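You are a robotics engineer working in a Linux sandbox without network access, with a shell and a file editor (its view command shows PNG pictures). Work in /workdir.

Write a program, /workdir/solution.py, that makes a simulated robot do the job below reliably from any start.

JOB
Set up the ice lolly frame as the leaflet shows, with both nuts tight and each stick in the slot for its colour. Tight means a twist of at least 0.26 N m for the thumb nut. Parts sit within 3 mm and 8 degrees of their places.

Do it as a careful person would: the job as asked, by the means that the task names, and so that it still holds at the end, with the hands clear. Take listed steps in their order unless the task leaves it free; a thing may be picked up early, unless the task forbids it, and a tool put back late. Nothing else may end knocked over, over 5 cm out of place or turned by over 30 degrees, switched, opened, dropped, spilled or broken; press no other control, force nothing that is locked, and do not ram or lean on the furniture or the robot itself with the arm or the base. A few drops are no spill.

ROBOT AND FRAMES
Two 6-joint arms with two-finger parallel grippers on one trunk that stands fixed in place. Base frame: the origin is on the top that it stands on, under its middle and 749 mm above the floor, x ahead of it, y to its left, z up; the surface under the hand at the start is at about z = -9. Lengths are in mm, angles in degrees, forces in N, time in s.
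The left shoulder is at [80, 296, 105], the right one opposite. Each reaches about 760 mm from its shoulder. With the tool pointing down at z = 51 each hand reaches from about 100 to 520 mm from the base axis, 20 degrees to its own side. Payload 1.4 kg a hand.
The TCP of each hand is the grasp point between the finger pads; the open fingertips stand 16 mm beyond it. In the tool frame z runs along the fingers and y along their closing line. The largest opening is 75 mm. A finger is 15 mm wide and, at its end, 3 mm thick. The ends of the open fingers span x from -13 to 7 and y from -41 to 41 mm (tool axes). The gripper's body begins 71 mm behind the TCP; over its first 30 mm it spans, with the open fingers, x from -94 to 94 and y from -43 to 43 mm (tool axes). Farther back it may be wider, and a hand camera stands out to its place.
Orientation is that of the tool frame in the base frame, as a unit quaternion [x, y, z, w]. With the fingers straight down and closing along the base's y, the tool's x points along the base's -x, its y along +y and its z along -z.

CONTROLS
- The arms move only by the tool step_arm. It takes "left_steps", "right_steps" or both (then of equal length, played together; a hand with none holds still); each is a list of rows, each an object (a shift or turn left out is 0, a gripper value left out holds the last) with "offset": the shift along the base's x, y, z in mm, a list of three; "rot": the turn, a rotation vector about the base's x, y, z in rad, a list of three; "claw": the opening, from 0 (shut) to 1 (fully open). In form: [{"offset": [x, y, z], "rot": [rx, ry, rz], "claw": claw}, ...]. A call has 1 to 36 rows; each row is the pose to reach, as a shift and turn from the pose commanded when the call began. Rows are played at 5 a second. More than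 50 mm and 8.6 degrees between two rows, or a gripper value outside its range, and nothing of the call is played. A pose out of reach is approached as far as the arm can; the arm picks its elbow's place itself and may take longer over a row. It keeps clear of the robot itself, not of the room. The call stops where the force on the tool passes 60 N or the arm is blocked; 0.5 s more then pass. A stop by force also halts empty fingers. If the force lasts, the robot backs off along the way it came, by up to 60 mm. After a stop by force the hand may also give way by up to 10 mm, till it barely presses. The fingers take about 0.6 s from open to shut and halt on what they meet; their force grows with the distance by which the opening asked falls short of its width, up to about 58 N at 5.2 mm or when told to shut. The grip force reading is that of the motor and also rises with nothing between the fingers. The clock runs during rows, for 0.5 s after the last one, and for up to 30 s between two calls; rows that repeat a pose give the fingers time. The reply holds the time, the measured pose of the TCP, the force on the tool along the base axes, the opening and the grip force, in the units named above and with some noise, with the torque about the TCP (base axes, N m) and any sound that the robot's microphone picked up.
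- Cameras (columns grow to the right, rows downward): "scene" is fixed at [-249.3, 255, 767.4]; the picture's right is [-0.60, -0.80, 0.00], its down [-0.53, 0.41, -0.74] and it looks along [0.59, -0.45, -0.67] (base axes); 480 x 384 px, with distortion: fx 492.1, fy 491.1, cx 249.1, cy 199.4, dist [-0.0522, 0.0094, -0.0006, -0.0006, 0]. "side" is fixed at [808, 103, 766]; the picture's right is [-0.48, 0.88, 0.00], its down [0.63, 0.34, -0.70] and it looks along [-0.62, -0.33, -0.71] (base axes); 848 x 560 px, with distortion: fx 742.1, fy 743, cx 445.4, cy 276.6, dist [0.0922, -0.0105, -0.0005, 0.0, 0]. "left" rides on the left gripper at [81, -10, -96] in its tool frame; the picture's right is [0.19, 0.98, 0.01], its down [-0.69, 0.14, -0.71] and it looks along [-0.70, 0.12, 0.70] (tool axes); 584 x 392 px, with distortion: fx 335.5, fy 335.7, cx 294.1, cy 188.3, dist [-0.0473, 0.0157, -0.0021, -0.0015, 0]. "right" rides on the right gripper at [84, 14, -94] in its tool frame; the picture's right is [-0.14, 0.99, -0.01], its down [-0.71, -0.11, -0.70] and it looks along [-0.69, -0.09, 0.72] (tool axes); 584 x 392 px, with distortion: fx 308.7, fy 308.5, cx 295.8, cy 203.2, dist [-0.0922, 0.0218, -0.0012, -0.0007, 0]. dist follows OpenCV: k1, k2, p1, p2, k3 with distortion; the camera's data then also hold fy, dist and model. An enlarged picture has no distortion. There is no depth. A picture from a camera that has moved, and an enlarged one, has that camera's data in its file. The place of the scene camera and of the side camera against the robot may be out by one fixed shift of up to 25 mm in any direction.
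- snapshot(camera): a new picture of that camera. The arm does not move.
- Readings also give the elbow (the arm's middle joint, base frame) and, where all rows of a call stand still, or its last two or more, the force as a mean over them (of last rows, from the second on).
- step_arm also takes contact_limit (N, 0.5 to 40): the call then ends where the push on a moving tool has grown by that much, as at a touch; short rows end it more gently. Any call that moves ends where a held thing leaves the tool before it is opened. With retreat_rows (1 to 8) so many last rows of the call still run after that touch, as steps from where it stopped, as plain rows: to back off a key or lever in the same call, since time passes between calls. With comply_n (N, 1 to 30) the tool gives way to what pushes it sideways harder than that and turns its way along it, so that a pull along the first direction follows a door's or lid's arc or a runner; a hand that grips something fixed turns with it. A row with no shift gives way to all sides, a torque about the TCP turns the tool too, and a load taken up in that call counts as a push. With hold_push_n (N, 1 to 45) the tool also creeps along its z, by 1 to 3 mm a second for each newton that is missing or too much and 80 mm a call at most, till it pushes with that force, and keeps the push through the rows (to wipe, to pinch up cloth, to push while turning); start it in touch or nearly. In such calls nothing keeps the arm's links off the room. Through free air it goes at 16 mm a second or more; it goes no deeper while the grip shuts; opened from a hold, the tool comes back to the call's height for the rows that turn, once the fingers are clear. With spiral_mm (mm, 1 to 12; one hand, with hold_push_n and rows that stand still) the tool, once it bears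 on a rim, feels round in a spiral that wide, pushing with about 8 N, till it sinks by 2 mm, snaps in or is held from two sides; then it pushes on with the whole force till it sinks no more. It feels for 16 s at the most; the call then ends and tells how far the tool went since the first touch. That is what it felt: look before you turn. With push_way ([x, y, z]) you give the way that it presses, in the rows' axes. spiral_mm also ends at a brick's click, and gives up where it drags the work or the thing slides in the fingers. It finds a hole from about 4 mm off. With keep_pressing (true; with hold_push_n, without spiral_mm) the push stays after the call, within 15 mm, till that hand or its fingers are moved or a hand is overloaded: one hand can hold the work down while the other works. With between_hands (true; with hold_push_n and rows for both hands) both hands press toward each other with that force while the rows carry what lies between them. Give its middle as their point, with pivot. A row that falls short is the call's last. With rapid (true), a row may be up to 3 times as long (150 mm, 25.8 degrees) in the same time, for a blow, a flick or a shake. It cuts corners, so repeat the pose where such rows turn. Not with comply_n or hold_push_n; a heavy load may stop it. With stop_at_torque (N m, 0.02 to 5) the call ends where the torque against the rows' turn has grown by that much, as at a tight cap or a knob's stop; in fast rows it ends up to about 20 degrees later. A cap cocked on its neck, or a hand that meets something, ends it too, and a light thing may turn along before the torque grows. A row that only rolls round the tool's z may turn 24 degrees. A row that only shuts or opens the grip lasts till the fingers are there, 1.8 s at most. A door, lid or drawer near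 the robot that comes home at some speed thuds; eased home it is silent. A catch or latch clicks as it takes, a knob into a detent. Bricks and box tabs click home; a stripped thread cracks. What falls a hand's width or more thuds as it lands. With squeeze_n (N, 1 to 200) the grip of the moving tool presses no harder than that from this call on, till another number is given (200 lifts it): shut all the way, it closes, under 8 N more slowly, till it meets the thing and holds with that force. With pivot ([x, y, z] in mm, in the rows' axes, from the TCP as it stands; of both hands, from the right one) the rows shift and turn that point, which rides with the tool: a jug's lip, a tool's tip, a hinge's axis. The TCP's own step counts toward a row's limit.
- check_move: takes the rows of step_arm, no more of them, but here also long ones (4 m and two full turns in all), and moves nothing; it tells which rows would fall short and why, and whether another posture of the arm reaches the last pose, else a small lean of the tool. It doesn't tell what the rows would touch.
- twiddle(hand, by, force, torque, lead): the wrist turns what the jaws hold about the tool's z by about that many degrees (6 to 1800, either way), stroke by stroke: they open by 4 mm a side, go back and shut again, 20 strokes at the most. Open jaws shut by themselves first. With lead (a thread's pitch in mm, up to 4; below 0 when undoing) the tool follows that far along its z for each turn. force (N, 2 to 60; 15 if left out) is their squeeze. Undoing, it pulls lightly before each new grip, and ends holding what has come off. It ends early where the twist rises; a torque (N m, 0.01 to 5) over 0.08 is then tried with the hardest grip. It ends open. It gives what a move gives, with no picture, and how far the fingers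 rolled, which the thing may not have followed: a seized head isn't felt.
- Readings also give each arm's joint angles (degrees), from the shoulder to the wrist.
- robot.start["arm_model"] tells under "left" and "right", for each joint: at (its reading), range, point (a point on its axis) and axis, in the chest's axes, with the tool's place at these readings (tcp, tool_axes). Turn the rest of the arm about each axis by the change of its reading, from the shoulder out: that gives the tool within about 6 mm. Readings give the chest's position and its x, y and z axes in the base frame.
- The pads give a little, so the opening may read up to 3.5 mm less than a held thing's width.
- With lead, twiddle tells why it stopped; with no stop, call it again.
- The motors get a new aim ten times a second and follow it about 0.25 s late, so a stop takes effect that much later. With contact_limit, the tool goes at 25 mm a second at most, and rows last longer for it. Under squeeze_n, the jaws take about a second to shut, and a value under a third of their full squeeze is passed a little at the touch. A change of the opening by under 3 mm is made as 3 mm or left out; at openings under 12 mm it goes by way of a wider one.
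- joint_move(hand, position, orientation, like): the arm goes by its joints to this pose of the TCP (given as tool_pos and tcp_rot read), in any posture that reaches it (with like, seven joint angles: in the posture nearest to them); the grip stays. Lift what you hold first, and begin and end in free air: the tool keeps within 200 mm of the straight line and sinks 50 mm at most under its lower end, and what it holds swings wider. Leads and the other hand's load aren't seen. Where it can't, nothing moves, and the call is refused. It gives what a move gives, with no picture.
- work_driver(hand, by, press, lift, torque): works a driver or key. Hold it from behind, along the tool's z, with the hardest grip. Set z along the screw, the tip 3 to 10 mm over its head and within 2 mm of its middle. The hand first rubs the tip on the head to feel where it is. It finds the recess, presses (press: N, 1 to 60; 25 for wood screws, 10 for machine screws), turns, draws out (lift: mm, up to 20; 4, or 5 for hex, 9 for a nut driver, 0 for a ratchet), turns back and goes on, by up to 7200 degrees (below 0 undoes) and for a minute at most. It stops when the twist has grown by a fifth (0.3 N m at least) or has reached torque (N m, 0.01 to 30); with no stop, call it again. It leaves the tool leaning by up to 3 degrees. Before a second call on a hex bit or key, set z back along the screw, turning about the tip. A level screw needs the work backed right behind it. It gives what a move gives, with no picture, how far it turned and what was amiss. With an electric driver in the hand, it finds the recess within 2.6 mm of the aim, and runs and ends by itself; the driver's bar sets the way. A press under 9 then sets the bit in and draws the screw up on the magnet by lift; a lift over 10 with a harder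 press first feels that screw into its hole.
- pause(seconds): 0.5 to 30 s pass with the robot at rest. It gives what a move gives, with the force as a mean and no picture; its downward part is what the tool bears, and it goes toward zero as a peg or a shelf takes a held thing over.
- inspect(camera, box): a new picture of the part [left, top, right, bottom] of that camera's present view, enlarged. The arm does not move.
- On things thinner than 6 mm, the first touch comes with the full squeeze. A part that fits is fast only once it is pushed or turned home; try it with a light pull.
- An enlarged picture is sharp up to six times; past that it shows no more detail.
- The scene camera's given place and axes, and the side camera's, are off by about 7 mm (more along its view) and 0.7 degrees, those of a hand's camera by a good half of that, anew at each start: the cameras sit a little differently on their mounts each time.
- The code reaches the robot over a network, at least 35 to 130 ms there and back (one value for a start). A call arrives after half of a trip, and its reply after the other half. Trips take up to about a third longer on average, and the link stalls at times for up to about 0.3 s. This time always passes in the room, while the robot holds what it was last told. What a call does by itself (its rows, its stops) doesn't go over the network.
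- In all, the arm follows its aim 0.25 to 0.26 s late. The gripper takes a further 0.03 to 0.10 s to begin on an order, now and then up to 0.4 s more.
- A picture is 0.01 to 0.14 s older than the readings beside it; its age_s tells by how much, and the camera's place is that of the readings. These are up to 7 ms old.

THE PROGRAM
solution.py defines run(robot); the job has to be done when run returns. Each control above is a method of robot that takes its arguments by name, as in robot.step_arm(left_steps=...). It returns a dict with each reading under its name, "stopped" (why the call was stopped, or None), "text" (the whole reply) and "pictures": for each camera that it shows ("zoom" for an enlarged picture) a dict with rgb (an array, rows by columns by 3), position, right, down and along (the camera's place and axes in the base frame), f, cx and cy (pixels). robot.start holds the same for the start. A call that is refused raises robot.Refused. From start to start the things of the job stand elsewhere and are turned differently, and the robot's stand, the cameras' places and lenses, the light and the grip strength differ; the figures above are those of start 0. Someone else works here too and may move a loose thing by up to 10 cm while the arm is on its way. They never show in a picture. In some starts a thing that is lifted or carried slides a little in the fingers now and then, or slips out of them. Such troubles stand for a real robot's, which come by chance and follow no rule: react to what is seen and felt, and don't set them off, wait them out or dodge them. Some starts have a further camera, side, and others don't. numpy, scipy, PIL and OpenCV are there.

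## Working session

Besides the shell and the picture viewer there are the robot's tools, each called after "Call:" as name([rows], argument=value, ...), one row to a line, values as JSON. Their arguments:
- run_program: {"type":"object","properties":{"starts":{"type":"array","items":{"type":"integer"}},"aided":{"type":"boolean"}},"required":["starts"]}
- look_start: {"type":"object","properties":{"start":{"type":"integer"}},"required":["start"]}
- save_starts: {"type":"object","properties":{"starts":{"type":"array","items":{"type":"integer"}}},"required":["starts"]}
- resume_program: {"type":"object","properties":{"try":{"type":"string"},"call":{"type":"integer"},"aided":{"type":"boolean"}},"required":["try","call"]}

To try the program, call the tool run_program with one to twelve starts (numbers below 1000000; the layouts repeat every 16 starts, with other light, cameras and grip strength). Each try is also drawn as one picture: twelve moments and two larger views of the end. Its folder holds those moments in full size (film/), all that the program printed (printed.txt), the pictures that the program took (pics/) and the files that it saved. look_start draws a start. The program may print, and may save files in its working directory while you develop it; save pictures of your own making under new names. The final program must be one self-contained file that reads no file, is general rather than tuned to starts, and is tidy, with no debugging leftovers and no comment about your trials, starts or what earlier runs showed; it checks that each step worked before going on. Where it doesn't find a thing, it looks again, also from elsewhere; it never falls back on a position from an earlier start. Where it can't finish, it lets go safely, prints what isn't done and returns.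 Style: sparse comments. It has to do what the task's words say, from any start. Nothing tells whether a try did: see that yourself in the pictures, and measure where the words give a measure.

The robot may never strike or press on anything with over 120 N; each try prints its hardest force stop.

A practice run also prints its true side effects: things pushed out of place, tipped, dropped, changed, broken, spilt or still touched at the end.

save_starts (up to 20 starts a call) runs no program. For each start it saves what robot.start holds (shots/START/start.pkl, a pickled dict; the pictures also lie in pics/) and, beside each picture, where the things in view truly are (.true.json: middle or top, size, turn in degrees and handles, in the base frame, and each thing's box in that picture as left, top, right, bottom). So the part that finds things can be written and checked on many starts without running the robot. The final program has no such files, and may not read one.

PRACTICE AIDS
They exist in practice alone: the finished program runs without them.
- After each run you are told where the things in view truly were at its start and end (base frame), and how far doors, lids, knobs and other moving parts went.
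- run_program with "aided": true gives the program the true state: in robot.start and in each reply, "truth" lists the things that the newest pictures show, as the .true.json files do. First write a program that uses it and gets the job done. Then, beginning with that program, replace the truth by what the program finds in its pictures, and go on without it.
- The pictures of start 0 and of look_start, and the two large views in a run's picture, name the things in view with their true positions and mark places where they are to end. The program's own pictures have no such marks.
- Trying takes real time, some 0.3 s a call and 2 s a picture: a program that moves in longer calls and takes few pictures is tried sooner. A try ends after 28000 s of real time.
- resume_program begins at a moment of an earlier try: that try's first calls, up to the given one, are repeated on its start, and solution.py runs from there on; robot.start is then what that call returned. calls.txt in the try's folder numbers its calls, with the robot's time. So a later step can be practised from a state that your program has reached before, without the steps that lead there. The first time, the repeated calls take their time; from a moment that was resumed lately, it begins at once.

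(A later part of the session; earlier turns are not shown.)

```bash
cd /workdir && cat src/g_job.py
```

```text
# ---------------------------------------------------------------- the job

# A part, its seat on the stand, and the height at which it enters that seat.
Step = namedtuple("Step", "kind colour x z entry")
Turn = namedtuple("Turn", "side torque ease")
# Torques in N m as read, with the wrist's own friction. The nut that gets down first tips the cover over the outer
# mould, so it is eased again and the two are tightened by turns.
TURNS = [Turn("right", 0.19, 135), Turn("left", 0.4, 0), Turn("right", 0.55, 0), Turn("left", 0.55, 0)]
ATTEMPTS = 8
HANDY = 0.12


def steps(colours):
    return [Step("rack", None, 0, RACK_Z, POST_TOP),
            *[Step("mould", None, x, MOULD_Z, RACK_Z + 10) for x in PLACES[::-1]],
            Step("cover", None, 0, COVER_Z, POST_TOP),
            *[Step("nut", None, x, NUT_Z, POST_TOP) for x in (-POST_X, POST_X)],
            *TURNS,
            *[Step("stick", colour, x, STICK_Z, COVER_TOP) for colour, x in zip(colours, PLACES)]]


class Job:
    def __init__(self, robot):
        self.world, self.arms = World(), [Arm(robot, side) for side in ("left", "right")]
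        self.mover = Mover(self.world, self.arms)
        self.survey, self.handler = Survey(self.world, self.mover), Handler(self.world, self.mover)
        self.arm, self.bench, self.missing, self.todo = self.arms[0], None, None, steps([None] * 6)
        DEBUG.update(world=self.world, arms=self.arms, mover=self.mover, job=self)  #D

    def prepare(self):
        if restore():  #D
            return  #D
        for arm in self.arms:
            self.mover.draw_back(arm)
        for tries_left in (2, 1, 0):
            try:
                self.arm = self.survey.explore()
                report()  #D
                self.bench = self.world.all("rack")[0].pose
                self.todo = steps(self.survey.read_leaflet(self.arm))
                return
            except Trouble:
                note("TROUBLE", sys.exc_info()[1])  #D
                if not tries_left:
                    raise
                self.survey.forget()

    def use(self, arm):
        self.mover.make_way(arm)
        self.arm = arm
        if not arm.calibrated:
            self.survey.calibrate(arm)

    def favour(self, arm):
        return 1 if arm is self.arm else 0.15

    def seat(self, step):
        return frame(np.multiply((step.x, 0, step.z), self.world.scale))

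    def benches(self, thing):
        """Free poses in which a part can be laid where the rack lay at first."""
        rests = self.world.rests(thing.kind)
        ways = [rests[0]] if thing.kind != "stick" else []
        if thing.kind in ("mould", "stick"):
            ways += list(spin(np.arange(0, 360, 45)) @ rests[thing.kind == "mould"])
        poses = np.array([self.bench @ frame((x, 0, 0)) @ way for x in (0, -110, 110) for way in ways])
        return poses[self.mover.gaps(carry(poses, self.mover.skin(thing)), 0, [thing]) > 5]

    def fetch(self, step, target, rise):
        """Takes up the handiest loose part for a step, by way of the table if no single grasp will do."""
        handler = self.handler
        loose = [t for t in self.world.all(step.kind) if not t.base and t.colour == step.colour]
        for tries_left in (2, 1, 0):
            options = []
            for thing, arm in product(loose, self.arms):
                merit, *way = handler.plan(arm, thing, thing.pose, target, rise)
                options.append((merit * self.favour(arm) * (1.2 - norm(thing.pose[:3, 3] - arm.points[0]) / 1500), arm, thing, *way))
            note("STEP", step, [round(float(o[0]), 2) for o in options])  #D
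            merit, arm, thing, grasp, placing = max(options, key=first)
            if step.kind in PLATES and merit < HANDY and tries_left and self.drag(thing, target, rise, 2 * merit):
                continue
            if merit:
                self.use(arm)
                if step.kind in PLATES:
                    handler.sight_posts(arm, up(rise) @ placing)
                return handler.pick(arm, thing, grasp)
            self.relay(thing, target, rise)
        raise Trouble(f"the {step.kind} cannot be taken up")

    def drag(self, thing, target, rise, least):
        """Slides a plate to where it is handier, if there is such a place."""
        for arm in sorted(self.arms, key=self.favour, reverse=True):
            merit, grasp, pose = self.handler.plan_drag(arm, thing, target, rise)
            if merit * self.favour(arm) > least:
                note("NUDGE", merit, untwist(inv(thing.pose) @ pose), grasp[0, 3])  #D
                self.use(arm)
                self.handler.drag(arm, thing, grasp, pose)
                return True
        return False

    def relay(self, thing, target, rise):
        options = [(0, None, None, None)]
        for pose in self.benches(thing):
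            onward = max(self.handler.plan(arm, thing, pose, target, rise)[0] * self.favour(arm) for arm in self.arms)
            for arm in self.arms if onward else ():
                merit, grasp, _ = self.handler.plan(arm, thing, thing.pose, pose, 30)
                options.append((onward * merit * self.favour(arm), arm, grasp, pose))
        merit, arm, grasp, pose = max(options, key=first)
        if not merit:
            raise Hopeless(f"the {thing} cannot be taken up where it lies")
        note("RELAY", merit, untwist(pose))  #D
        self.use(arm)
        self.handler.pick(arm, thing, grasp)
        self.handler.set_down(arm, [pose])

    def install(self, step):
        handler, stand = self.handler, self.world.all("stand")[0]
        seat, entry = self.seat(step), (step.entry - step.z) * self.world.scale
        if not self.arm.held:
            self.fetch(step, stand.pose @ seat, entry + 10)
        arm, thing = self.arm, self.arm.held
        seat = handler.present(arm, seat, entry)
        handler.insert(arm, seat, entry)
        if step.kind == "nut":
            handler.start_thread(arm)
        handler.let_go(arm, stand)
        if not self.survey.is_seated([arm.look(self.world.corners(thing))], thing, seat):
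            raise Lost(thing)

    def turn(self, step):
        nut = (min if step.side == "left" else max)(self.world.all("nut"), key=lambda t: t.seat[0, 3])
        self.use(max(self.arms, key=lambda arm: self.handler.stroke(arm, nut)[0] ** 2 * self.favour(arm)))
        self.handler.screw(self.arm, nut, step.torque, step.ease)
        if step is TURNS[-1]:
            self.survey.measure_stand(self.arm)

    def withdraw(self):
        arm = self.arm
        if not arm.held and arm.squeezing:
            arm.jaws(arm.width + 13)
        height = min(arm.pose[2, 3] + (75 if arm.held else 45), 190)
        self.handler.lift(arm, max(height - arm.pose[2, 3], 1))
        if (rest := height - arm.pose[2, 3]) > 10:
            arm.run(arm.sweep(arm.aim, arm.aim - (0, rest / 6, 0, 0, 0, 0), 8))

    def put_back(self, arm):
        source, benches = arm.held.source, self.benches(arm.held)
        self.handler.set_down(arm, [source, *benches] if lean(source) < 3 else [*benches, source])

    def recover(self, step, attempt):
        """Backs away and finds out how things stand; tells whether the step is done after all."""
        arm, stand = self.arm, self.world.all("stand")[0]
        self.withdraw()
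        if arm.held and (self.missing is arm.held or attempt % (2 if arm.held.kind in PLATES else 3) == 0):
            self.missing = arm.held
            self.put_back(arm)
        handled = arm.gripped is not None
        if handled or self.missing is stand:
            self.survey.measure_stand(arm)
        thing, done = self.missing, False
        if thing and thing is not stand:
            if handled:
                last, thing.pose = thing.pose, stand.pose @ self.seat(step)
                if not (done := self.survey.is_seated(self.survey.close_views(arm, thing, 2), thing, self.seat(step))):
                    thing.pose = last
            if not done:
                self.survey.find_again(arm, thing)
        self.missing = None
        return done

    def do(self, step):
        checkpoint()  #D
        self.arm.gripped = None
        for attempt in range(ATTEMPTS):
            try:
                if attempt and self.recover(step, attempt):
                    return
                return self.turn(step) if step in TURNS else self.install(step)
            except Trouble as trouble:
                note("TROUBLE", type(trouble).__name__, trouble)  #D
                if isinstance(trouble, Lost):
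                    self.missing = trouble.thing
                if isinstance(trouble, Hopeless) or attempt == ATTEMPTS - 1:
                    raise

    def leave(self):
        """Lays down what is held and takes the hands clear."""
        for arm in self.arms:
            try:
                if arm is self.arm and self.todo and arm.calibrated:
                    self.withdraw()
                if arm.held:
                    self.put_back(arm)
                self.mover.park(arm)
            except Trouble as trouble:
                print(f"The {arm.side} arm is not parked: {trouble}.")


def run(robot):
    job = Job(robot)
    try:
        job.prepare()
        while job.todo:
            job.do(job.todo[0])
            job.todo.pop(0)
        print("The frame is set up.")
    except (Trouble, robot.Refused) as trouble:
        note(traceback.format_exc())  #D
        left = Counter("tightening of the nuts" if step in TURNS else step.kind for step in job.todo if step not in TURNS[:-1])
        print(f"Stopped: {trouble}. Not done: {', '.join(f'{name} ({count})' for name, count in left.items())}.")
    job.leave()
```

```bash
cd /workdir && cat src/f_hand.py
```

```text
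# ---------------------------------------------------------------- handling

DOWN = frame(turn=(0, 180, 0))
TIPS = [(-6, 0, 16), (7, 0, 16)]
# The least torque reading of a tight nut, in N m: 0.26 and the wrist's own friction.
LEAST_TORQUE = 0.38
# Width between the pads, turn of the closing line from the part's y, level that the fingertips stay above, squeeze,
# turns that leave the part the same, tilts of the hand about the closing line, play at the mouth of its seat.
Grip = namedtuple("Grip", "width turn level force turns tilts play")
LEANS = (0, 10, 20, 30, 40, 52, 64, 84, -10, -20, -30, -40, -52, -64, -84)
GRIPS = {
    "rack": Grip(48, 0, -0.3, 200, TWO_WAYS, (0, 10, 20, -10, -20), (0.7, 0.7)),
    "cover": Grip(48, 0, -0.3, 200, TWO_WAYS, (0, 10, 20, -10, -20), (0.7, 0.7)),
    "mould": Grip(33, 0, 63, 30, ANY_WAY, LEANS, (2, 2)),
    "nut": Grip(27, 0, 1.5, 30, ANY_WAY, (0, 10, 20, 30, -10, -20), (0.7, 0.7)),
    "stick": Grip(14, 90, 68, 25, TWO_WAYS, LEANS, (1.2, 2.8)),
}


def spans(marks):
    """For each of the turns all round, how far the hand can go on clockwise."""
    return 10 * np.cumprod([np.roll(marks > 0, k) for k in range(23)], 0)[1:].sum(0)


def spiral(n):
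    return spin(137 * n - 47)[:2, 0] * n ** 0.5


def directness(a, b):
    """For each pair of tool poses, how little the hand has to turn between them."""
    return (3 + 2 * a[..., :3, 1] @ b[..., :3, 1].T) / 5


class Handler:
    """Picks parts up and sets them down, looking at each stage."""

    def __init__(self, world, mover):
        self.world, self.mover = world, mover
        self.failed = []

    def grasps(self, kind, tilt):
        """The tool's poses in the part's frame."""
        grip = GRIPS[kind]
        tool = spin(grip.turn) @ DOWN @ frame(turn=(0, -tilt, 0)) @ up(-3 if kind == "stick" and tilt < 45 else -10)
        return spin(grip.turns) @ up(grip.level * self.world.scale + 1.4 - carry(tool, TIPS)[:, 2].min()) @ tool

    def opening(self, thing):
        return GRIPS[thing.kind].width * self.world.scale + 13

    def above_table(self, thing, tools):
        """The tool poses, raised a little where a fingertip would touch the table."""
        tips = [corner for side in (-1, 1) for corner in finger_corners(self.opening(thing), side, FINGER[:1])]
        return up(np.clip(1.1 - carry(tools, tips)[..., 2].min(-1), 0, 5 if thing.kind in PLATES else 9)) @ tools

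    def rate(self, arm, thing, tools, rise):
        """How well the arm can come down to each tool pose from that far above; 0 if it cannot."""
        q, room = arm.solve(up(np.array([0, 0.25, 1]) * rise)[:, None] @ tools)
        room, marks = room.min(0), np.zeros(len(tools))
        balls = hand_balls(self.opening(thing), arm.mount[:3, 3])
        if (able := room > 0.5).any():
            q = q[:, able].reshape(-1, 6)
            height, ahead = self.mover.headroom(arm, q, balls)
            gap = np.minimum(self.mover.clearance(arm, q, balls, [thing]), ahead) * (height > 0.4)
            marks[able] = (1 - np.exp(-room[able] / 5)) * (1 - np.exp(-(gap.reshape(3, -1).min(0) - 0.5).clip(0) / 5))
        for failed in self.failed:
            marks *= 1 - 0.95 * np.exp(-((untwist(inv(failed) @ tools) / 25) ** 2).sum(1))
        return marks

    def plan(self, arm, thing, source, target, rise):
        """The best way of taking a thing from one pose to another: its merit, the grasp, and the tool's last pose."""
        options = []
        for tilt in GRIPS[thing.kind].tilts:
            grasps = self.grasps(thing.kind, tilt)
            tools = self.above_table(thing, source @ grasps)
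            picks = self.rate(arm, thing, tools, 45)
            places = self.rate(arm, thing, target @ grasps, rise) if picks.any() else picks
            merits = np.outer(picks, places) * directness(tools, target @ grasps)
            merits *= 1 - abs(tilt) / (40 if thing.kind in PLATES else 130)
            pick, place = np.unravel_index(merits.argmax(), merits.shape)
            options.append((merits.max(), inv(source) @ tools[pick], target @ grasps[place]))
        return max(options, key=first)

    def plan_drag(self, arm, thing, target, rise):
        """The best way of sliding a plate to a handier pose: its merit, a grasp anywhere along it, and that pose."""
        shifts = frame(np.outer(np.linspace(-140, 140, 9), (self.world.scale, 0, 0)))
        grasps = np.vstack([shift @ self.grasps(thing.kind, tilt) for shift in shifts for tilt in range(-45, 46, 15)])
        grasps = inv(thing.pose) @ self.above_table(thing, thing.pose @ grasps)
        marks = self.rate(arm, thing, thing.pose @ grasps, 45) * grasps[:, 2, 2] ** 2 * (1 - abs(grasps[:, 0, 3]) / 400)
        best = np.argsort(-marks)[:16]
        options = [(0, None, None)]
        for x, y, yaw in product((0, -50, 50), (-60, -35, -20, -10, 0, 10, 20, 35, 60), (0, -10, 10)) if marks.any() else ():
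            poses = thing.pose @ twist(np.linspace(0, 1, 9)[:, None] * (x, y, 0, 0, 0, yaw))
            gaps = self.mover.gaps(carry(poses, self.mover.skin(thing)), 0, [thing])
            if gaps.min() > min(gaps[0] - 0.3, 6):
                merits = marks[best] * np.minimum(*(self.rate(arm, thing, poses[i] @ grasps[best], 40) for i in (4, 8))) ** 0.5
                if merits.max() > max(options, key=first)[0]:
                    merit = merits.max() * self.plan(arm, thing, poses[-1], target, rise)[0] * (1 - norm((x, y, 5 * yaw)) / 300)
                    options.append((merit, grasps[best[merits.argmax()]], poses[-1]))
        return max(options, key=first)

    def go(self, arm, tool, width=None):
        q, room = arm.solve(tool)
        if room < 0:
            raise Trouble(f"the {arm.side} arm does not reach")
        self.mover.travel(arm, q, width)

    def go_near(self, arm, tool, shifts, width=None):
        """Goes to a tool pose, drawn back toward the camera's side by the first of the shifts that is within reach."""
        tools = frame(np.outer(shifts, tool[:3, 0] * (1, 1, 0))) @ tool
        self.go(arm, tools[(arm.solve(tools)[1] > 0.4).argmax()], width)

    def lift(self, arm, height):
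        """Raises the hand by that much, or as far as it goes."""
        start = arm.true_chain(arm.aim)[0]
        poses = between(start, up(height) @ start, 7)
        if (able := arm.solve(poses, np.tile(arm.aim, (len(poses), 1)))[1] > 0).any():
            arm.follow(poses[able])

    def sight(self, arm, thing):
        """Takes one more look at a loose part and corrects its place."""
        before, views = thing.pose, [arm.look(self.world.corners(thing))]
        if level(thing):
            quality = self.world.fit(views, thing, on_table(2.5, 1 if thing.kind in PLATES else 0.01, 0.6))
        elif thing.kind == "stick" and lean(thing.pose) < 10:
            thing.pose = frame(before[:3, 3], (0, 0, heading(before[:3, 0])))
            quality = self.world.fit(views, thing, (2, 2, 0.1, 0.5, 1, 3), thing.pose @ up(60))
        else:
            quality = self.world.fit(views, thing, (2, 2, 0.5, 1, 1, 3), frame(self.world.middle(thing)))
        note("   sight", thing, quality, untwist(inv(before) @ thing.pose))  #D
        if quality < SEEN:
            truth(thing)  #D
            thing.pose = before
            raise Lost(thing)

    def check_hold(self, arm):
        """Measures how the held part lies in the hand: as it was gripped, or else as it has swivelled or slid."""
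        thing, before, fits = arm.held, arm.held.seat, []
        pivot = frame((arm.pose @ up(10))[:3, 3], (0, 0, heading(arm.pose[:3, 1]) - 90))
        corners = self.world.corners(thing)
        view = arm.look(np.vstack([corners - 5, corners + 5]))
        cases = [(arm.gripped, 0, (1.2, 0.6, 0.4, 0.7, 3 if thing.kind in PLATES else 0.15, 0.7)),
                 (arm.gripped, 0.03, (1.2, 0.6, 0.4, 0.7, 4, 0.7)),
                 (before, 0.05, (0.4, 0.6, 6, 1.5, 12, 2))]
        for thing.seat, handicap, spread in cases:
            fits.append((self.world.fit([view], thing, spread, pivot) - handicap, thing.seat, handicap))
        quality, thing.seat, slid = max(fits, key=first)
        note("   hold", thing, arm.width, np.array([f[0] for f in fits]), untwist(inv(pivot) @ thing.pose @ inv(arm.pose @ arm.gripped) @ pivot), "SLID" * bool(slid))  #D
        if quality < GLIMPSED:
            thing.seat = before
            raise Lost(thing)
        if slid:
            arm.gripped = thing.seat

    def grip(self, arm, thing, grasp):
        note("pick", thing, arm.side, untwist(thing.pose), "tilt", lean(grasp @ DOWN))  #D
        tool = thing.pose @ grasp
        self.failed.append(tool)
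        above = self.world.corners(thing)[:, 2].max() + 3 - carry(tool, TIPS)[:, 2].min()
        self.go(arm, up(max(above + 10, 45 + 30 * min(tool[2, 0], 0))) @ tool, self.opening(thing))
        for height in (above, 0):
            self.sight(arm, thing)
            tool = up(height) @ self.above_table(thing, thing.pose @ grasp)
            arm.approach(tool)
        self.sight(arm, thing)
        tool, before = self.above_table(thing, thing.pose @ grasp), tool
        if norm((tool - before)[:3, 3]) > 3:
            raise Trouble(f"the {thing} has shifted")
        arm.settle(tool, TIPS, 0.8, 4, 1.3 if thing.kind in PLATES else 0.4)
        if norm((tool - arm.pose)[:3, 3]) > 3:
            raise Trouble(f"the hand does not get to the {thing}")
        arm.jaws(0, GRIPS[thing.kind].force)
        note("   shut", arm.width, untwist(inv(thing.pose @ grasp) @ arm.pose), feel(arm))  #D
        if arm.width < 0.5 * GRIPS[thing.kind].width:
            raise Lost(thing)
        self.failed.pop()
        arm.held, thing.source = thing, thing.pose
        thing.rest_on(arm)
        arm.gripped = thing.seat = frame((0, -carry(thing.seat, grasp[None, :3, 3])[0, 1], 0)) @ thing.seat

    def pick(self, arm, thing, grasp):
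        self.grip(arm, thing, grasp)
        self.lift(arm, 45)
        self.check_hold(arm)

    def drag(self, arm, thing, grasp, pose):
        self.grip(arm, thing, grasp)
        arm.glide(up(0.7) @ pose @ inv(thing.seat), 4, contact_limit=1.5 * TOUCH)
        note("   dragged", untwist(inv(pose) @ thing.pose), feel(arm))  #D
        self.let_go(arm, None)
        level(thing)

    def sight_stand(self, views, seat, yaw=0.02, alone=False):
        stand = self.world.all("stand")[0]
        level(stand)
        before = stand.pose
        quality = self.world.fit(views, stand, (2, 2, 0.4, 0.02, 0.02, yaw), stand.pose @ seat, alone)
        note("   stand", quality, untwist(inv(before @ seat) @ stand.pose @ seat), stand.sd)  #D
        if quality < GLIMPSED:
            stand.pose = before
            if self.world.quality(views, stand) is not None:
                raise Lost(stand)

    def sight_posts(self, arm, hover):
        """Looks at both posts from where the hand is going to hold a plate over them."""
        stand, views = self.world.all("stand")[0], []
        near = np.sign(hover[:3, 0] @ stand.pose[:3, 0])
        for shifts, x in (((110, 95, 125, 80, 0), near * POST_X), ((0,), -near * POST_X)):
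            self.go_near(arm, hover, shifts, 62)
            views.append(arm.look(carry(self.world.placing(stand), block(20, 34, 45, POST_TOP, x=x).corners)))
        self.sight_stand(views, up(POST_TOP), 0.3, alone=True)

    def present(self, arm, seat, entry):
        """Brings the held part over its seat, which it enters that far above; returns the seat as it is to be turned."""
        thing, stand = arm.held, self.world.all("stand")[0]
        seats = seat @ spin(GRIPS[thing.kind].turns)
        tools = stand.pose @ seats @ inv(thing.seat)
        marks = self.rate(arm, thing, tools, entry + 10) * directness(arm.pose, tools)
        if thing.kind == "nut":
            marks *= np.minimum(spans(marks) + 10, 150) ** 2
        if not marks.any():
            raise Trouble(f"the {thing} cannot be set in as it is held")
        seat, hover = seats[marks.argmax()], up(entry + 10) @ tools[marks.argmax()]
        self.go_near(arm, hover, (60 * hover[2, 0] + 10, 10, 0) if thing.kind == "stick" else (0,))
        self.check_hold(arm)
        if thing.kind not in PLATES:
            self.sight_stand([arm.look(carry(stand.pose @ seat, block(35, 35, entry - 15, entry + 15).corners))], seat)
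            arm.glide(stand.pose @ seat @ up(entry + 10) @ inv(thing.seat))
        return seat

    def ends(self, thing):
        return np.outer((-1, 1), (POST_X * self.world.scale * (thing.kind in PLATES), 0, 0))

    def enter(self, arm, mouth):
        """Feeds the held part a little way past the pose where it enters; tells whether it went."""
        thing, ends = arm.held, self.ends(arm.held)
        full = 12 if thing.kind in ("mould", "stick") else 6

        def feed(pose, depth):
            arm.glide(pose @ up(-depth) @ inv(thing.seat), 1.5, contact_limit=TOUCH)
            self.check_hold(arm)
            note("   entered", carry(inv(mouth) @ thing.pose, ends).ravel(), feel(arm))  #D
            return carry(inv(mouth) @ thing.pose, ends)[:, 2] < 0.5 - 0.6 * depth

        arm.glide(mouth @ up(5) @ inv(thing.seat), 4)
        self.check_hold(arm)
        arm.glide(mouth @ up(2) @ inv(thing.seat), 2)
        arm.settle(mouth @ up(2) @ inv(thing.seat), carry(thing.seat, ends), 0.8 * min(GRIPS[thing.kind].play), 5)
        inside = feed(mouth, full)
        if inside.sum() == 1:
            # One post is in: swing the plate about it until the other hole drops over its post.
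            end = ends[inside][0]
            hinge = mouth @ frame(carry(inv(mouth) @ thing.pose, [end])[0] * (1, 1, 0))
            for attempt in range(8):
                along, across = spiral(attempt) * (0.55, 0.8)
                swung = hinge @ spin(np.degrees(across / norm(2 * end))) @ frame((along, 0, 0) - end)
                raised = swung @ frame((0, 0, -1.5), (0, 1.4 * np.sign(end[0]), 0)) @ inv(thing.seat)
                arm.glide(raised, 1)
                arm.settle(raised, carry(thing.seat, [-end]), 0.6, 3)
                if feed(swung, 3).all() and feed(swung, full).all():
                    return True
        return inside.all()

    def lower(self, arm, seat):
        """Lets the entered part down to its seat, wriggling it past what it catches on; tells whether it got there."""
        thing, stand = arm.held, self.world.all("stand")[0]
        if thing.kind in PLATES:
            stand.pose = stand.pose @ seat @ twist(untwist(inv(stand.pose @ seat) @ thing.pose) * (0.5, 0.5, 0, 0, 0, 0.5)) @ inv(seat)
        home = stand.pose @ seat
        for attempt in range(6):
            arm.glide(home @ up(-0.5) @ inv(thing.seat), 4, contact_limit=TOUCH + attempt)
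            note("   down", untwist(inv(home) @ thing.pose), feel(arm))  #D
            if (inv(home) @ thing.pose)[2, 3] < min(1.5 + attempt, 3):
                return True
            self.check_hold(arm)
            caught, phase = carry(inv(home) @ thing.pose, self.ends(thing))[:, 2].max(), np.linspace(0, 1, 18)
            rounds = frame(spin(720 * phase + 137 * attempt)[:, :3, 0] * (1 + attempt / 4)) @ spin(0.1 * attempt * np.sin(9 * phase))
            arm.follow(home @ up(np.maximum(caught + 0.5 - 3.5 * phase, 0)) @ rounds @ inv(thing.seat), contact_limit=2 * TOUCH)
        return False

    def insert(self, arm, seat, entry):
        """Tries the seat where it was seen, then in a spiral around that."""
        thing, stand = arm.held, self.world.all("stand")[0]
        for attempt in range(6):
            guess = seat @ frame((*spiral(attempt) * GRIPS[thing.kind].play, 0))
            note("  attempt", attempt)  #D
            if self.enter(arm, stand.pose @ guess @ up(entry)) and self.lower(arm, guess):
                return
            if thing.kind in PLATES and lean(DOWN @ thing.seat) > 7:
                break
        raise Trouble(f"the {thing} does not go in")

    def let_go(self, arm, base):
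        arm.jaws(self.opening(arm.release(base)))
        self.lift(arm, 40)

    def set_down(self, arm, poses):
        """Lays the held part down in the first of the poses that the hand can well reach."""
        thing = arm.held
        tools = np.vstack([pose @ spin(GRIPS[thing.kind].turns) for pose in poses]) @ inv(thing.seat)
        marks = self.rate(arm, thing, tools, 45) * directness(arm.pose, tools)
        tool = tools[(marks > 0.6 * marks.max()).argmax()]
        self.go(arm, up(45) @ tool)
        arm.glide(up(-1) @ tool, 3, contact_limit=TOUCH)
        note("   set down", untwist(thing.pose), feel(arm))  #D
        self.let_go(arm, None)

    def wind(self, arm, centre, angle, **options):
        """Turns the hand clockwise about a post, following its thread; tells whether the torque stopped it."""
        angles = np.linspace(0, angle, int(abs(angle) / 8) + 2)[1:]
        helix = frame(centre) @ up(-angles / 360 * PITCH * self.world.scale) @ spin(-angles) @ frame(-centre)
        return arm.follow(helix @ arm.true_chain(arm.aim)[0], **options)

    def start_thread(self, arm):
        nut = arm.held
        centre = nut.pose[:3, 3]
        marks = self.rate(arm, nut, frame(centre) @ spin(ANY_WAY) @ frame(-centre) @ arm.pose, 5)
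        self.wind(arm, centre, min(spans(marks)[0], 130), stop_at_torque=0.3)

    def stroke(self, arm, nut):
        """The longest clockwise stroke on a nut: its merit, its angle, and its first grasp in the room's axes."""
        options = []
        for tilt in GRIPS["nut"].tilts:
            grasps = up(3) @ self.grasps("nut", tilt)
            angles = spans(self.rate(arm, nut, frame(nut.pose[:3, 3]) @ grasps, 4))
            options.append((angles.max() * (1 - abs(tilt) / 130), angles.max(), grasps[angles.argmax()]))
        return max(options, key=first)

    def tighten(self, arm, nut, torque, room):
        """Turns on in small steps, bearing down so that the stand stays; tells whether the nut took the torque."""
        arm.jaws(0)
        stand, axis, start = nut.base, frame(nut.pose[:3, 3]), arm.true_chain(arm.aim)[0]
        readings, depth, slips, before = [0, 0], 0, 0, None
        for angle in np.arange(0, room, 3):
            push = 3 if torque < LEAST_TORQUE else min(22 + 8 * slips, 38)
            depth = np.clip(depth + np.clip((push - arm.force) / 5, -3, 4), 0, 18)
            if (start - arm.pose)[2, 3] > 4:
                break
            arm.follow(np.array([axis @ up(-depth) @ spin(-angle) @ inv(axis) @ start] * 2))
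            readings.append(arm.torque)
            note("   tighten", angle, depth, feel(arm), heading(stand.pose[:3, 0]), (start - arm.pose)[2, 3])  #D
            if np.mean(readings[-2:]) > torque or arm.torque > 1.3 * torque or angle > 10 and max(readings[-2:]) < 0.14:
                break
            if arm.torque > 0.2:
                self.world.fit([arm.look()], stand, on_table(1, 2, 0.5), axis)
                before = stand.pose if before is None else before
                if untwist(inv(before) @ stand.pose)[5] < -1.2:
                    slips, before = slips + 1, stand.pose
                if slips > 2:
                    torque = min(torque, LEAST_TORQUE)
                    break
        arm.run(np.linspace(arm.aim, arm.q, 4)[1:])
        if slips > 2 and np.mean(readings[-2:]) < torque:
            raise Trouble("the stand turns with the nut")
        return np.mean(readings[-2:]) > torque or readings[-1] > 1.3 * torque

    def back_off(self, arm, nut, angle, turned, span):
        """Undoes the gripped nut by an angle, from where the hand stands in its stroke."""
        centre = nut.pose[:3, 3]
        while angle > 0:
            part = min(angle, span)
            if part > turned:
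                arm.jaws(self.opening(nut))
                self.wind(arm, centre, part - turned)
                arm.jaws(0)
            self.wind(arm, centre, -part)
            angle, turned = angle - part, 0

    def screw(self, arm, nut, torque, ease):
        """Runs a nut down with a light grip, stroke by stroke, till it takes the torque; then eases it by an angle."""
        _, span, grasp = self.stroke(arm, nut)
        if span < 50:
            raise Trouble("the nut cannot be turned where it stands")

        def turned():
            return (20 - heading((arm.pose @ inv(grasp))[:3, 0])) % 360 - 20

        grasps = spin(-np.arange(0, span, 10)) @ grasp
        best = self.rate(arm, nut, frame(nut.pose[:3, 3]) @ grasps, 25).argmax()
        self.go(arm, frame(nut.pose[:3, 3] + (0, 0, 25)) @ grasps[best], self.opening(nut))
        self.sight_nut(arm, nut, 3)
        arm.approach(frame(nut.pose[:3, 3]) @ grasps[best])
        stiff = False
        for _ in range(3200 // (span - 15)):
            self.wind(arm, nut.pose[:3, 3], -turned())
            self.sight_nut(arm, nut, 1.5)
            centre, gap = nut.pose[:3, 3], nut.seat[2, 3] - COVER_TOP * self.world.scale
            arm.glide(frame(centre) @ grasp)
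            arm.jaws(0, 20)
            if arm.width < 0.8 * GRIPS["nut"].width:
                raise Lost(nut.base)
            stiff = (stiff and gap < 1) or self.wind(arm, centre, span - 15, stop_at_torque=0.18) or arm.torque > 0.17
            note("   stroke", turned(), gap, stiff, arm.width, feel(arm))  #D
            tight = stiff and self.tighten(arm, nut, torque, span - turned())
            jammed, stiff = tight and gap > 3.5, stiff and turned() > span - 10
            nut.pose = nut.pose @ up(-turned() / 360 * PITCH)
            if tight:
                self.back_off(arm, nut, 200 if jammed else ease, turned(), span)
            arm.jaws(self.opening(nut))
            if tight and not jammed:
                self.wind(arm, centre, 10 * best - turned())
                return self.lift(arm, 30)
        raise Trouble("the nut does not get tight")

    def sight_nut(self, arm, nut, spread):
        """Corrects a nut's height on its post, and the stand's place by it."""
        stand, before = nut.base, nut.pose
        quality = self.world.fit([arm.look(self.world.corners(nut))], nut, on_table(spread, 0.01, 0.7))
        shift = frame((nut.pose - before)[:3, 3] * (1, 1, 0))
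        note("   nut", quality, (nut.pose - before)[:3, 3])  #D
        truth(self.world.all("cover")[0])  #D
        if quality < SEEN:
            nut.pose = before
            raise Lost(stand)
        nut.pose = inv(shift) @ nut.pose
        stand.pose = shift @ stand.pose
```

```bash
cd /workdir && cat src/a_geom.py src/b_arm.py
```

```text
"""Sets up the ice lolly frame: rack, moulds, cover, thumb nuts, then the sticks as the leaflet shows.

Lengths are in mm and angles in degrees. Poses are 4 x 4 matrices in a frame that has the base's x and y
and the table top at z = 0. Each arm is calibrated against the parts with its own hand camera.
"""
from collections import Counter, namedtuple
from functools import cached_property
from itertools import combinations, product
from operator import itemgetter

import cv2
import numpy as np
from numpy.linalg import inv, norm
from scipy.ndimage import gaussian_filter1d, maximum_filter
from scipy.spatial import ConvexHull
from scipy.spatial.transform import Rotation

# Nominal sizes of the kit; its common scale is measured.
POST_X, POST_TOP, RACK_Z, MOULD_Z, COVER_Z, COVER_TOP, STICK_Z = 143, 114.4, 64, 14, 91, 101, 39
NUT_Z, PITCH = 107.6, 1.25
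PLACES = 42 * (np.arange(6) - 2.5)
HUES = {"red": 2, "yellow": 46, "green": 138, "blue": 222}
COLOURS = ("red", "yellow", "green")
PLATES = ("rack", "cover")
# Shares of a part's outline that a picture has to bear out.
SEEN, GLIMPSED = 0.62, 0.47
first = itemgetter(0)


class Trouble(Exception):
    """A step did not work."""


class Hopeless(Trouble):
    """A step did not work, and trying it again will not help."""


class Lost(Trouble):
    def __init__(self, thing):
        super().__init__(f"the {thing} is not where it should be")
        self.thing = thing


# ---------------------------------------------------------------- geometry

def frame(shift=(0, 0, 0), turn=(0, 0, 0)):
    shift, turn = np.broadcast_arrays(np.array(shift, float), np.radians(turn))
    pose = np.tile(np.eye(4), shift.shape[:-1] + (1, 1))
    pose[..., :3, :3] = Rotation.from_rotvec(turn.reshape(-1, 3).copy()).as_matrix().reshape(shift.shape + (3,))
    pose[..., :3, 3] = shift
    return pose


def twist(x):
    return frame(x[..., :3], x[..., 3:])


def untwist(pose):
    turn = Rotation.from_matrix(pose[..., :3, :3].reshape(-1, 3, 3)).as_rotvec(degrees=True)
    return np.concatenate([pose[..., :3, 3], turn.reshape(pose.shape[:-2] + (3,))], -1)


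def spin(angle):
    return frame(turn=np.multiply.outer(angle, (0, 0, 1)))


def up(height):
    return frame(np.multiply.outer(height, (0, 0, 1)))


def carry(pose, points):
    return np.asarray(points) @ pose[..., :3, :3].swapaxes(-1, -2) + pose[..., None, :3, 3]


def heading(vector):
    return np.degrees(np.arctan2(vector[..., 1], vector[..., 0]))


def lean(pose):
    return np.degrees(np.arccos(np.clip(pose[2, 2], -1, 1)))


def between(a, b, step, turn=6):
    """Poses along the straight way from a to b, without a."""
    shift, rot = b[:3, 3] - a[:3, 3], untwist(inv(a) @ b)[3:]
    n = int(max(norm(shift) / step, norm(rot) / turn)) + 1
    part = np.arange(1, n + 1)[:, None] / n
    return frame(part * shift) @ a @ frame(turn=part * rot)


# Edge samples are rows of: point, tangent, how far the visible edge may lie from it.

def line(a, b, slack, step=4.0):
    a, b = np.array(a, float), np.array(b, float)
    n = max(3, int(norm(b - a) / step))
    part = (np.arange(n)[:, None] + 0.7) / (n + 0.4)
    return np.c_[a + part * (b - a), np.tile([*(b - a) / norm(b - a), slack], (n, 1))]


def ring(x, z, radius, slack=0.05):
    a = np.linspace(0, 2 * np.pi, int(16 + radius), endpoint=False)
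    return np.c_[x + radius * np.cos(a), radius * np.sin(a), z + 0 * a, -np.sin(a), np.cos(a), 0 * a, slack + 0 * a]


def oblong(x, z, a, b, slack=0.05, step=2.5):
    corners = [(x - a, -b, z), (x + a, -b, z), (x + a, b, z), (x - a, b, z)]
    return np.vstack([line(corners[i - 1], corners[i], slack, step) for i in range(4)])


class Solid:
    """A convex body."""

    def __init__(self, corners, edges=()):
        self.corners = np.array(corners, float)
        self.planes = np.unique(ConvexHull(self.corners).equations.round(5), axis=0)
        self.fixed = np.vstack([np.zeros((0, 7)), *edges])

    def edges(self, eye):
        return self.fixed

    def distance(self, points):
        return (points @ self.planes[:, :3].T + self.planes[:, 3]).max(-1)

    def hides(self, eye, points, grow):
        outside = self.planes[:, :3] @ eye + self.planes[:, 3] - grow
        rate = (points - eye) @ self.planes[:, :3].T + 1e-9
        cross = -outside / rate
        return np.where(rate < 0, cross, 0).max(-1) < np.where(rate > 0, cross, 1).min(-1)


def block(a, b, z0, z1, slack=None, step=4.0, x=0):
    corners = list(product((x - a, x + a), (-b, b), (z0, z1)))
    if slack is None:
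        return Solid(corners)
    edges = [oblong(x, z1, a, b, slack, step), oblong(x, z0, a, b, slack + 0.5, 2.5 * step)]
    if z1 - z0 > 15:
        edges += [line(low, high, slack, step) for low, high in zip(corners[::2], corners[1::2])]
    return Solid(corners, edges)


class Round(Solid):
    def __init__(self, z0, z1, r0, r1=None, x=0, rims=(0.3, 0.05), slack=0.05):
        self.x, self.slack, self.ends = x, slack, ((z0, r0), (z1, r1 or r0))
        angles = np.linspace(0, 2 * np.pi, 16, endpoint=False)
        super().__init__([(x + r * np.cos(a), r * np.sin(a), z) for z, r in self.ends for a in angles],
                         [ring(x, z, r, rim) for (z, r), rim in zip(self.ends, rims) if rim])

    def edges(self, eye):
        (z0, r0), (z1, r1) = self.ends
        away = eye[:2] - (self.x, 0)
        cosine = (r0 + (r1 - r0) * (eye[2] - z0) / (z1 - z0)) / norm(away)
        if z1 - z0 < 6 or abs(cosine) > 0.95:
            return self.fixed
        sides = np.arctan2(away[1], away[0]) + np.arccos(cosine) * np.array([-1, 1])
        return np.vstack([self.fixed] + [line(*[(self.x + r * np.cos(a), r * np.sin(a), z) for z, r in self.ends],
                                              self.slack, 2.5) for a in sides])


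class Rounded(Solid):
    """A block with rounded edges, of which only the skyline shows."""

    def __init__(self, a, b, z0, z1, radius):
        core = np.array(list(product((radius - a, a - radius), (radius - b, b - radius), (z0 + radius, z1 - radius))))
        ways = np.array([way for way in product((-1, 0, 1), repeat=3) if any(way)])
        bulges = radius * ways / norm(ways, axis=1, keepdims=True)
        outward = np.sign(core - core.mean(0))
        super().__init__([c + bulge for c, out in zip(core, outward) for bulge in bulges if (bulge * out >= 0).all()])
        lines = [(line(core[i], core[i | bit], 0.05, 2), outward[i] + outward[i | bit])
                 for i in range(8) for bit in (1, 2, 4) if not i & bit]
        self.radius, self.spines = radius, np.vstack([samples for samples, _ in lines])
        self.outward = np.vstack([np.tile(out, (len(samples), 1)) for samples, out in lines])

    def edges(self, eye):
        normals = np.cross(self.spines[:, 3:6], self.spines[:, :3] - eye)
        normals *= np.sign((normals * self.outward).sum(1, keepdims=True)) / norm(normals, axis=1, keepdims=True)
        edges = np.c_[self.spines[:, :3] + self.radius * normals, self.spines[:, 3:]]
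        return edges[(normals * self.outward >= 0).all(1)]


PAGE = frame(turn=(60, 0, 0))
PLAN_VIEW = PAGE @ frame((151.2, 69.2, 0))
PLAN_SCALE = 0.289


def page_lines():
    ends = [((u, 12.5, 0), (u, 275, 0)) for u in (-201, -100.6, 0, 100.6, 201)]
    ends += [((-201, w, 0), (201, w, 0)) for w in (12.5, 143.7, 275, 306.5)]
    ends += [((u, 5, 0), (u, 306, 0)) for u in (-210, 210)]
    plan = [line(*carry(PLAN_VIEW, [(-45, w, 0), (45, w, 0)]), 0.8) for w in (-10, 10)]
    return plan + [line(*carry(PAGE, pair), 0.8, 8) for pair in ends]


POST_HOLES = [ring(x, 10, 4.65) for x in (-POST_X, POST_X)]
SHAPES = {
    "stand": ([block(156, 34, 0, 8, 0.5, 5)] + [solid for x in (-POST_X, POST_X) for solid in (
        Round(8, 64, 8, x=x), Round(64, 100, 3.9, x=x, rims=()), Round(100, 113.4, 4, x=x, rims=(0.2, 0.3), slack=0.1))], []),
    "rack": ([block(155.9, 23.9, 0, 10, 0.2)], POST_HOLES + [ring(x, 10, 16.25, 0.1) for x in PLACES]),
    "cover": ([block(156, 24, 0, 10, 0.05)] + [block(5, 2.5, 5, 19, x=x) for x in PLACES[2:4]],
              POST_HOLES + [oblong(x, 10, 7, 3.5) for x in PLACES[[0, 1, 4, 5]]]),
    "mould": ([Round(0, 60, 12.55, 15.5, rims=(), slack=0.15), Round(60, 63, 19.26, rims=(0.3, 0.2)), Round(63, 77, 16.5)],
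              [ring(0, 77, 13.3)]),
    "nut": ([Round(4, 15.85, 13.5, rims=(0.6, 0.05), slack=0.4)], [ring(0, 15.85, 4.3)]),
    "stick": ([Rounded(5, 1.5, 4, 63, 0.2), Rounded(13, 7, 62, 65, 1), Rounded(7, 3, 63, 100, 1.9), block(2.7, 0.8, 0, 4)],
              [oblong(0, 0, 2.7, 0.8, 0.15, 1)]),
    "holder": ([block(104, 16, 0, 36), block(104, 24, 0, 6)], []),
    "leaflet": ([Solid([(x, y, z) for x in (-210, 210) for y, z in ((0, 0), (153.3, 265.5), (190, 0))])], page_lines()),
}

ANY_WAY, TWO_WAYS = np.arange(0, 360, 10), np.array([0, 180])
# The ways a part can lie on a level surface, each with the turns in which it looks different.
RESTS = {
    "stand": [(frame(), np.arange(0, 180, 4))],
    "rack": [(frame(), np.arange(0, 180, 4))],
    "cover": [(frame(), np.arange(0, 180, 4))],
    "mould": [(frame(), [0]), (frame((-42, 0, 12.5), (0, 83.6, 0)), ANY_WAY)],
    "nut": [(frame(), [0]), (frame((-10, 0, 13.5), (0, 90, 0)), ANY_WAY[::2])],
    "stick": [(frame((-60, 0, 1.5), (0, 85.2, 0)) @ spin(90), ANY_WAY), (frame((-60, 0, 5), (0, 83, 0)), ANY_WAY)],
}


class Thing:
    """A part. Its seat is its pose on its base: a hand, the stand, or None for the table. Its source is where it was gripped."""

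    def __init__(self, kind, pose, colour=None):
        self.kind, self.colour, self.base, self.seat, self.source = kind, colour, None, pose, pose
        self.solids, self.marks = SHAPES[kind]

    @property
    def pose(self):
        return self.base.pose @ self.seat if self.base else self.seat

    @pose.setter
    def pose(self, pose):
        self.seat = inv(self.base.pose) @ pose if self.base else pose

    def rest_on(self, base):
        self.base, self.pose = base, self.pose

    def __str__(self):
        return f"{self.colour} {self.kind}" if self.colour else self.kind


# Cross-sections of a finger: tool z, its far edge in tool x, its thickness.
FINGER = ((16, -6, 3), (-5, -24, 7), (-25, -41, 12), (-40, -54, 18), (-56, -97, 26), (-65, -97, 26))


def finger_corners(width, side, sections):
    return [(x, side * (width / 2 + y), z) for z, far, thick in sections for x in (far, 7) for y in (0, thick)]


def hand_solids(width):
    fingers = [Solid(finger_corners(width, side, part)) for side in (-1, 1) for part in (FINGER[:4], FINGER[3:])]
    return fingers + [block(53, max(45, width / 2 + 28), -95, -62, x=-45)]


def hand_balls(width, camera):
    """The hand's surface as rows of centre and radius, in the tool frame."""
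    heights, fars, thicks = np.array(FINGER[::-1]).T
    balls = []
    for z in (16, 12, 8, 3, -3, -10, -18, -27, -36, -46, -56):
        far, thick = np.interp(z, heights, fars), np.interp(z, heights, thicks)
        xs = np.linspace(far, 7, int((7 - far) / (6 if z > 0 else 11)) + 1)
        for side in (-1, 1):
            balls += [(x, side * (width / 2 + thick), z, 0) for x in xs] + [(x, side * width / 2, z, 0) for x in (far, 7)]
    balls += [(x, y, -77, 15) for x in np.linspace(-85, -5, 5) for y in (-34, -11, 11, 34)]
    balls += [(-44, 0, z, 42) for z in (-120, -170)]
    balls += [(*camera + (9, 0, -9), 21), (camera[0] / 2, camera[1] / 2, camera[2] - 14, 14)]
    return np.array(balls)


# ---------------------------------------------------------------- arms

JOINTS = [0, 1, 3, 4, 5, 6]
TOUCH = 11
# Spread of the arm's errors: joint zeros, sag, play by direction, play by load, camera, base, five links.
SPREAD = np.array([[1, 1, 1, 3, 3, 3], [0.01, 0.15, 0.15, 0.7, 0.7, 0.7], [0.04] * 6, [0.001, 0.03, 0.001, 0.1, 0.1, 0.1],
                   [3, 3, 3, 0.3, 0.3, 0.3], [7, 4, 9, 0.5, 1, 0.3]] + [[0.4, 0.4, 0.4, 0.08, 0.08, 0.08]] * 5).ravel()


class Arm:
    def __init__(self, robot, side):
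        self.robot, self.side = robot, side
        start = robot.start
        model, chest = start["arm_model"][side], np.array(start["chest position"])
        self.zero, self.limits = np.array(model["at"])[JOINTS], np.array(model["range"])[JOINTS].T
        self.points = np.array(model["point"])[JOINTS] + chest
        axes = np.array(model["axis"])[JOINTS]
        self.axes = axes / norm(axes, axis=1, keepdims=True)
        self.tool_zero = axes_frame(model["tcp"] + chest, model["tool_axes"])
        self.errors = np.zeros(SPREAD.size)
        self.calibrated = False
        self.q, self.play = self.zero.copy(), np.zeros(6)
        self.held = self.gripped = None
        self.read(start)
        self.aim, self.doubt = self.q.copy(), 0
        self.lens = robot.snapshot(camera=side)["pictures"][side]
        self.mount = inv(self.chain(self.q)[0]) @ picture_pose(self.lens)

    def chain(self, q, links=None):
        """Tool pose, joint axes and joint points for one posture or many."""
        turns = frame(turn=(q - self.zero)[..., None] * self.axes)
        if links is not None:
            turns = twist(links) @ turns
        turns[..., :3, 3] += self.points - (turns[..., :3, :3] @ self.points[..., None])[..., 0]
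        for i in range(1, 6):
            turns[..., i, :, :] = turns[..., i - 1, :, :] @ turns[..., i, :, :]
        axes, points = ((turns[..., :3, :3] @ v[..., None])[..., 0] for v in (self.axes, self.points))
        return turns[..., 5, :, :] @ self.tool_zero, axes, points + turns[..., :3, 3]

    def loads(self, q):
        """Rough gravity torque at each joint, in N m."""
        tool, axes, points = self.chain(q)
        centres = (points + np.roll(points, -1, -2)) / 2
        centres[..., 5, :] = carry(tool, [(-30, 0, -95)])[..., 0, :]
        weights = np.triu(np.tile([0, 15, 10, 4.5, 4, 8], (6, 1))) / 1000
        moments = weights @ centres - weights.sum(1)[:, None] * points
        return (np.cross(moments, (0, 0, -1)) * axes).sum(-1)

    def true_chain(self, q, play=0, errors=None):
        e = (self.errors if errors is None else errors).reshape(-1, 6)
        load = self.loads(q)
        return self.chain(q + e[0] + e[1] * load + e[2] * play + e[3] * np.tanh(load / 0.05), e[5:])

    def eye(self, errors=None):
        return self.mount @ twist((self.errors if errors is None else errors)[24:30])

    @property
    def pose(self):
        return self.true_chain(self.q, self.play)[0]

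    def solve(self, poses, q=None, chain=None, rounds=14):
        """Joint angles for tool poses, and how far they stay within their limits."""
        chain = chain or self.true_chain
        if q is None:
            q = np.zeros(poses.shape[:-2] + (6,)) + (0, 15, 70, 65, 90, 0)
            q[..., 0] = heading(carry(poses, [(-44, 0, -165)])[..., 0, :] - self.points[0]) * np.sign(self.axes[0, 2])
            tool, axes, _ = chain(q)
            sense = np.sign((axes[..., 5, :] * tool[..., :3, 2]).sum(-1))
            q[..., 5] = sense * heading((inv(tool) @ poses)[..., :3, 0])
        for _ in range(rounds):
            tool, axes, points = chain(q)
            miss = np.concatenate([(poses - tool)[..., :3, 3] / 5, untwist(poses @ inv(tool))[..., 3:]], -1)
            slope = np.concatenate([np.radians(np.cross(axes, tool[..., None, :3, 3] - points)) / 5, axes], -1)
            step = np.linalg.solve(slope @ slope.swapaxes(-1, -2) + 1e-4 * np.eye(6), slope @ miss[..., None])[..., 0]
            q = q + step / np.maximum(1, abs(step).max(-1, keepdims=True) / 25)
            if abs(miss).max() < 0.01:
                break
        q[..., 5] = (q[..., 5] + 180) % 360 - 180
        room = np.minimum(q - self.limits[0], self.limits[1] - q).min(-1)
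        return q, np.where(norm(miss, axis=-1) < 0.1, room, -99)

    def read(self, reply):
        self.reply = reply  #D
        angles = np.array(reply[f"{self.side}_joint angles"])[JOINTS]
        turn = Rotation.from_quat(reply[f"{self.side}_tcp_rot"]).as_rotvec(degrees=True)
        pose = frame(reply[f"{self.side}_tool_pos"], turn)
        pose = pose @ frame(turn=untwist(inv(pose) @ self.chain(angles)[0])[3:] / 2)
        self.reach(self.solve(pose, angles, self.chain)[0])
        self.width = reply[f"{self.side}_gripper_width"]
        self.squeezing = reply[f"{self.side}_grasp_force"] > 5 or self.width < 3
        self.force, self.torque = reply[f"{self.side}_ft_force"][2], reply[f"{self.side}_ft_torque"][2]

    def reach(self, q):
        self.play = np.clip(self.play + (q - self.q) / 0.15, -1, 1)
        self.q = q

    def run(self, path, width=None, **options):
        """Plays joint postures as rows; tells whether a limit on force or torque ended them early."""
        path = np.atleast_2d(path)
        widths = np.broadcast_to(width, len(path))
        for done in range(0, len(path), 36):
            part, origin = path[done:done + 36], self.chain(self.aim)[0]
            rows = []
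            for pose, opening in zip(self.chain(part)[0], widths[done:]):
                row = {"offset": (pose - origin)[:3, 3].tolist(), "rot": np.radians(untwist(pose @ inv(origin))[3:]).tolist()}
                rows.append(row if opening is None else dict(row, claw=float(np.clip(opening / 75, 0, 1))))
            try:
                reply = self.robot.step_arm(**{f"{self.side}_steps": rows}, **options)
            except self.robot.Refused as refusal:
                raise Trouble(f"a move was refused ({refusal})") from refusal
            short = "out of reach" in reply["text"]
            if not reply["stopped"]:
                for q in part[:-1]:
                    self.reach(np.where(abs(q - part[-1]) > 0.5, q, self.q))
            self.read(reply)
            self.aim = part[-1]
            if reply["stopped"] or short:
                self.aim, self.doubt = self.q.copy(), self.doubt + 0.5
            note("OUT OF REACH", self.pose[:3, 3]) if short else 0  #D
            note("stopped", self.side, reply["stopped"]) if reply["stopped"] else 0  #D
            if self.held and (self.width < 0.5 * GRIPS[self.held.kind].width or "left the tool" in str(reply["stopped"])):
                raise Lost(self.release(None))
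            if reply["stopped"]:
                if options.keys() & {"contact_limit", "stop_at_torque"}:
                    return True
                raise Trouble(f"the {self.side} arm was {reply['stopped']}")
        return False

    def trim(self):
        """A stop leaves the commanded pose a little uncertain; where free moves end tells it again."""
        self.doubt /= 1 + self.doubt
        self.aim = self.aim + self.doubt * (self.q - self.aim)

    def release(self, base):
        thing, self.held = self.held, None
        thing.rest_on(base)
        return thing

    def sweep(self, a, b, step=32, turn=7.5):
        """Postures from a to b, without a, close enough to be rows."""
        tools = self.chain(np.linspace(a, b, 9))[0]
        moves = untwist(inv(tools[:-1]) @ tools[1:])
        n = int(8 * max(norm(moves[:, :3], axis=1).max() / step, norm(moves[:, 3:], axis=1).max() / turn)) + 1
        return np.linspace(a, b, n + 1)[1:]

    def follow(self, poses, width=None, **options):
        path, room = self.solve(poses, np.tile(self.aim, (len(poses), 1)))
        if room.min() < -2:
            raise Trouble(f"the {self.side} arm does not reach")
        return self.run(np.clip(path, *self.limits), width, **options)

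    def glide(self, pose, step=8, width=None, **options):
        return self.follow(between(self.true_chain(self.aim)[0], pose, step), width, **options)

    def approach(self, pose):
        """Glides to a pose with care. A stop that does not recur on the spot was only the joints' friction."""
        last = up(-1000)
        while self.glide(pose, 5, contact_limit=TOUCH):
            if norm((self.pose - last)[:3, 3]) < 2:
                raise Trouble(f"the {self.side} hand met something")
            last = self.pose

    def settle(self, pose, points, within, tries, height_weight=0.4):
        """Comes down to a pose afresh until the given points of the tool lie where it puts them."""
        lag = np.zeros(6)
        for attempt in range(tries):
            miss = (carry(pose, points) - carry(self.pose, points)) * (1, 1, height_weight)
            if norm(miss, axis=1).max() < within * (1 + attempt / tries):
                break
            lag += np.clip(untwist(inv(self.pose) @ self.true_chain(self.aim)[0]), -3, 3)
            self.follow(up(np.array([1.5, 0])) @ pose @ twist(lag / (attempt + 3)))
        note("   settle", attempt, (carry(pose, points) - carry(self.pose, points)).ravel())  #D

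    def jaws(self, width, force=200):
        self.run([self.aim] * 3, width, squeeze_n=force)

    def look(self, points=None, zoom=5.5):
        """An undistorted picture of the whole view, or one enlarged around the points."""
        size = np.array(self.lens["rgb"].shape[1::-1])
        middle, half = size / 2, size / 2
        if points is not None:
            local = carry(inv(self.pose @ self.eye()), points)
            flat = np.clip(local[:, :2] / np.maximum(local[:, 2:], 10), -1.2, 1.2)
            flat *= 1 + self.lens.get("dist", [0])[0] * (flat ** 2).sum(1, keepdims=True)
            pixels = np.clip(flat * self.lens["f"] + (self.lens["cx"], self.lens["cy"]), 0, size)
            half = half * np.clip(((np.ptp(pixels, axis=0) + 24) / size).max(), 1 / zoom, 1)
            middle = np.clip((pixels.min(0) + pixels.max(0)) / 2, half, size - half)
        box = np.round([*middle - half, *middle + half]).astype(int).tolist()
        return View(self.robot.inspect(camera=self.side, box=box)["pictures"]["zoom"], self)


def axes_frame(position, axes):
    return frame(position, Rotation.from_matrix(np.array(axes).T).as_rotvec(degrees=True))


def picture_pose(picture):
    return axes_frame(picture["position"], [picture[axis] for axis in ("right", "down", "along")])
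```

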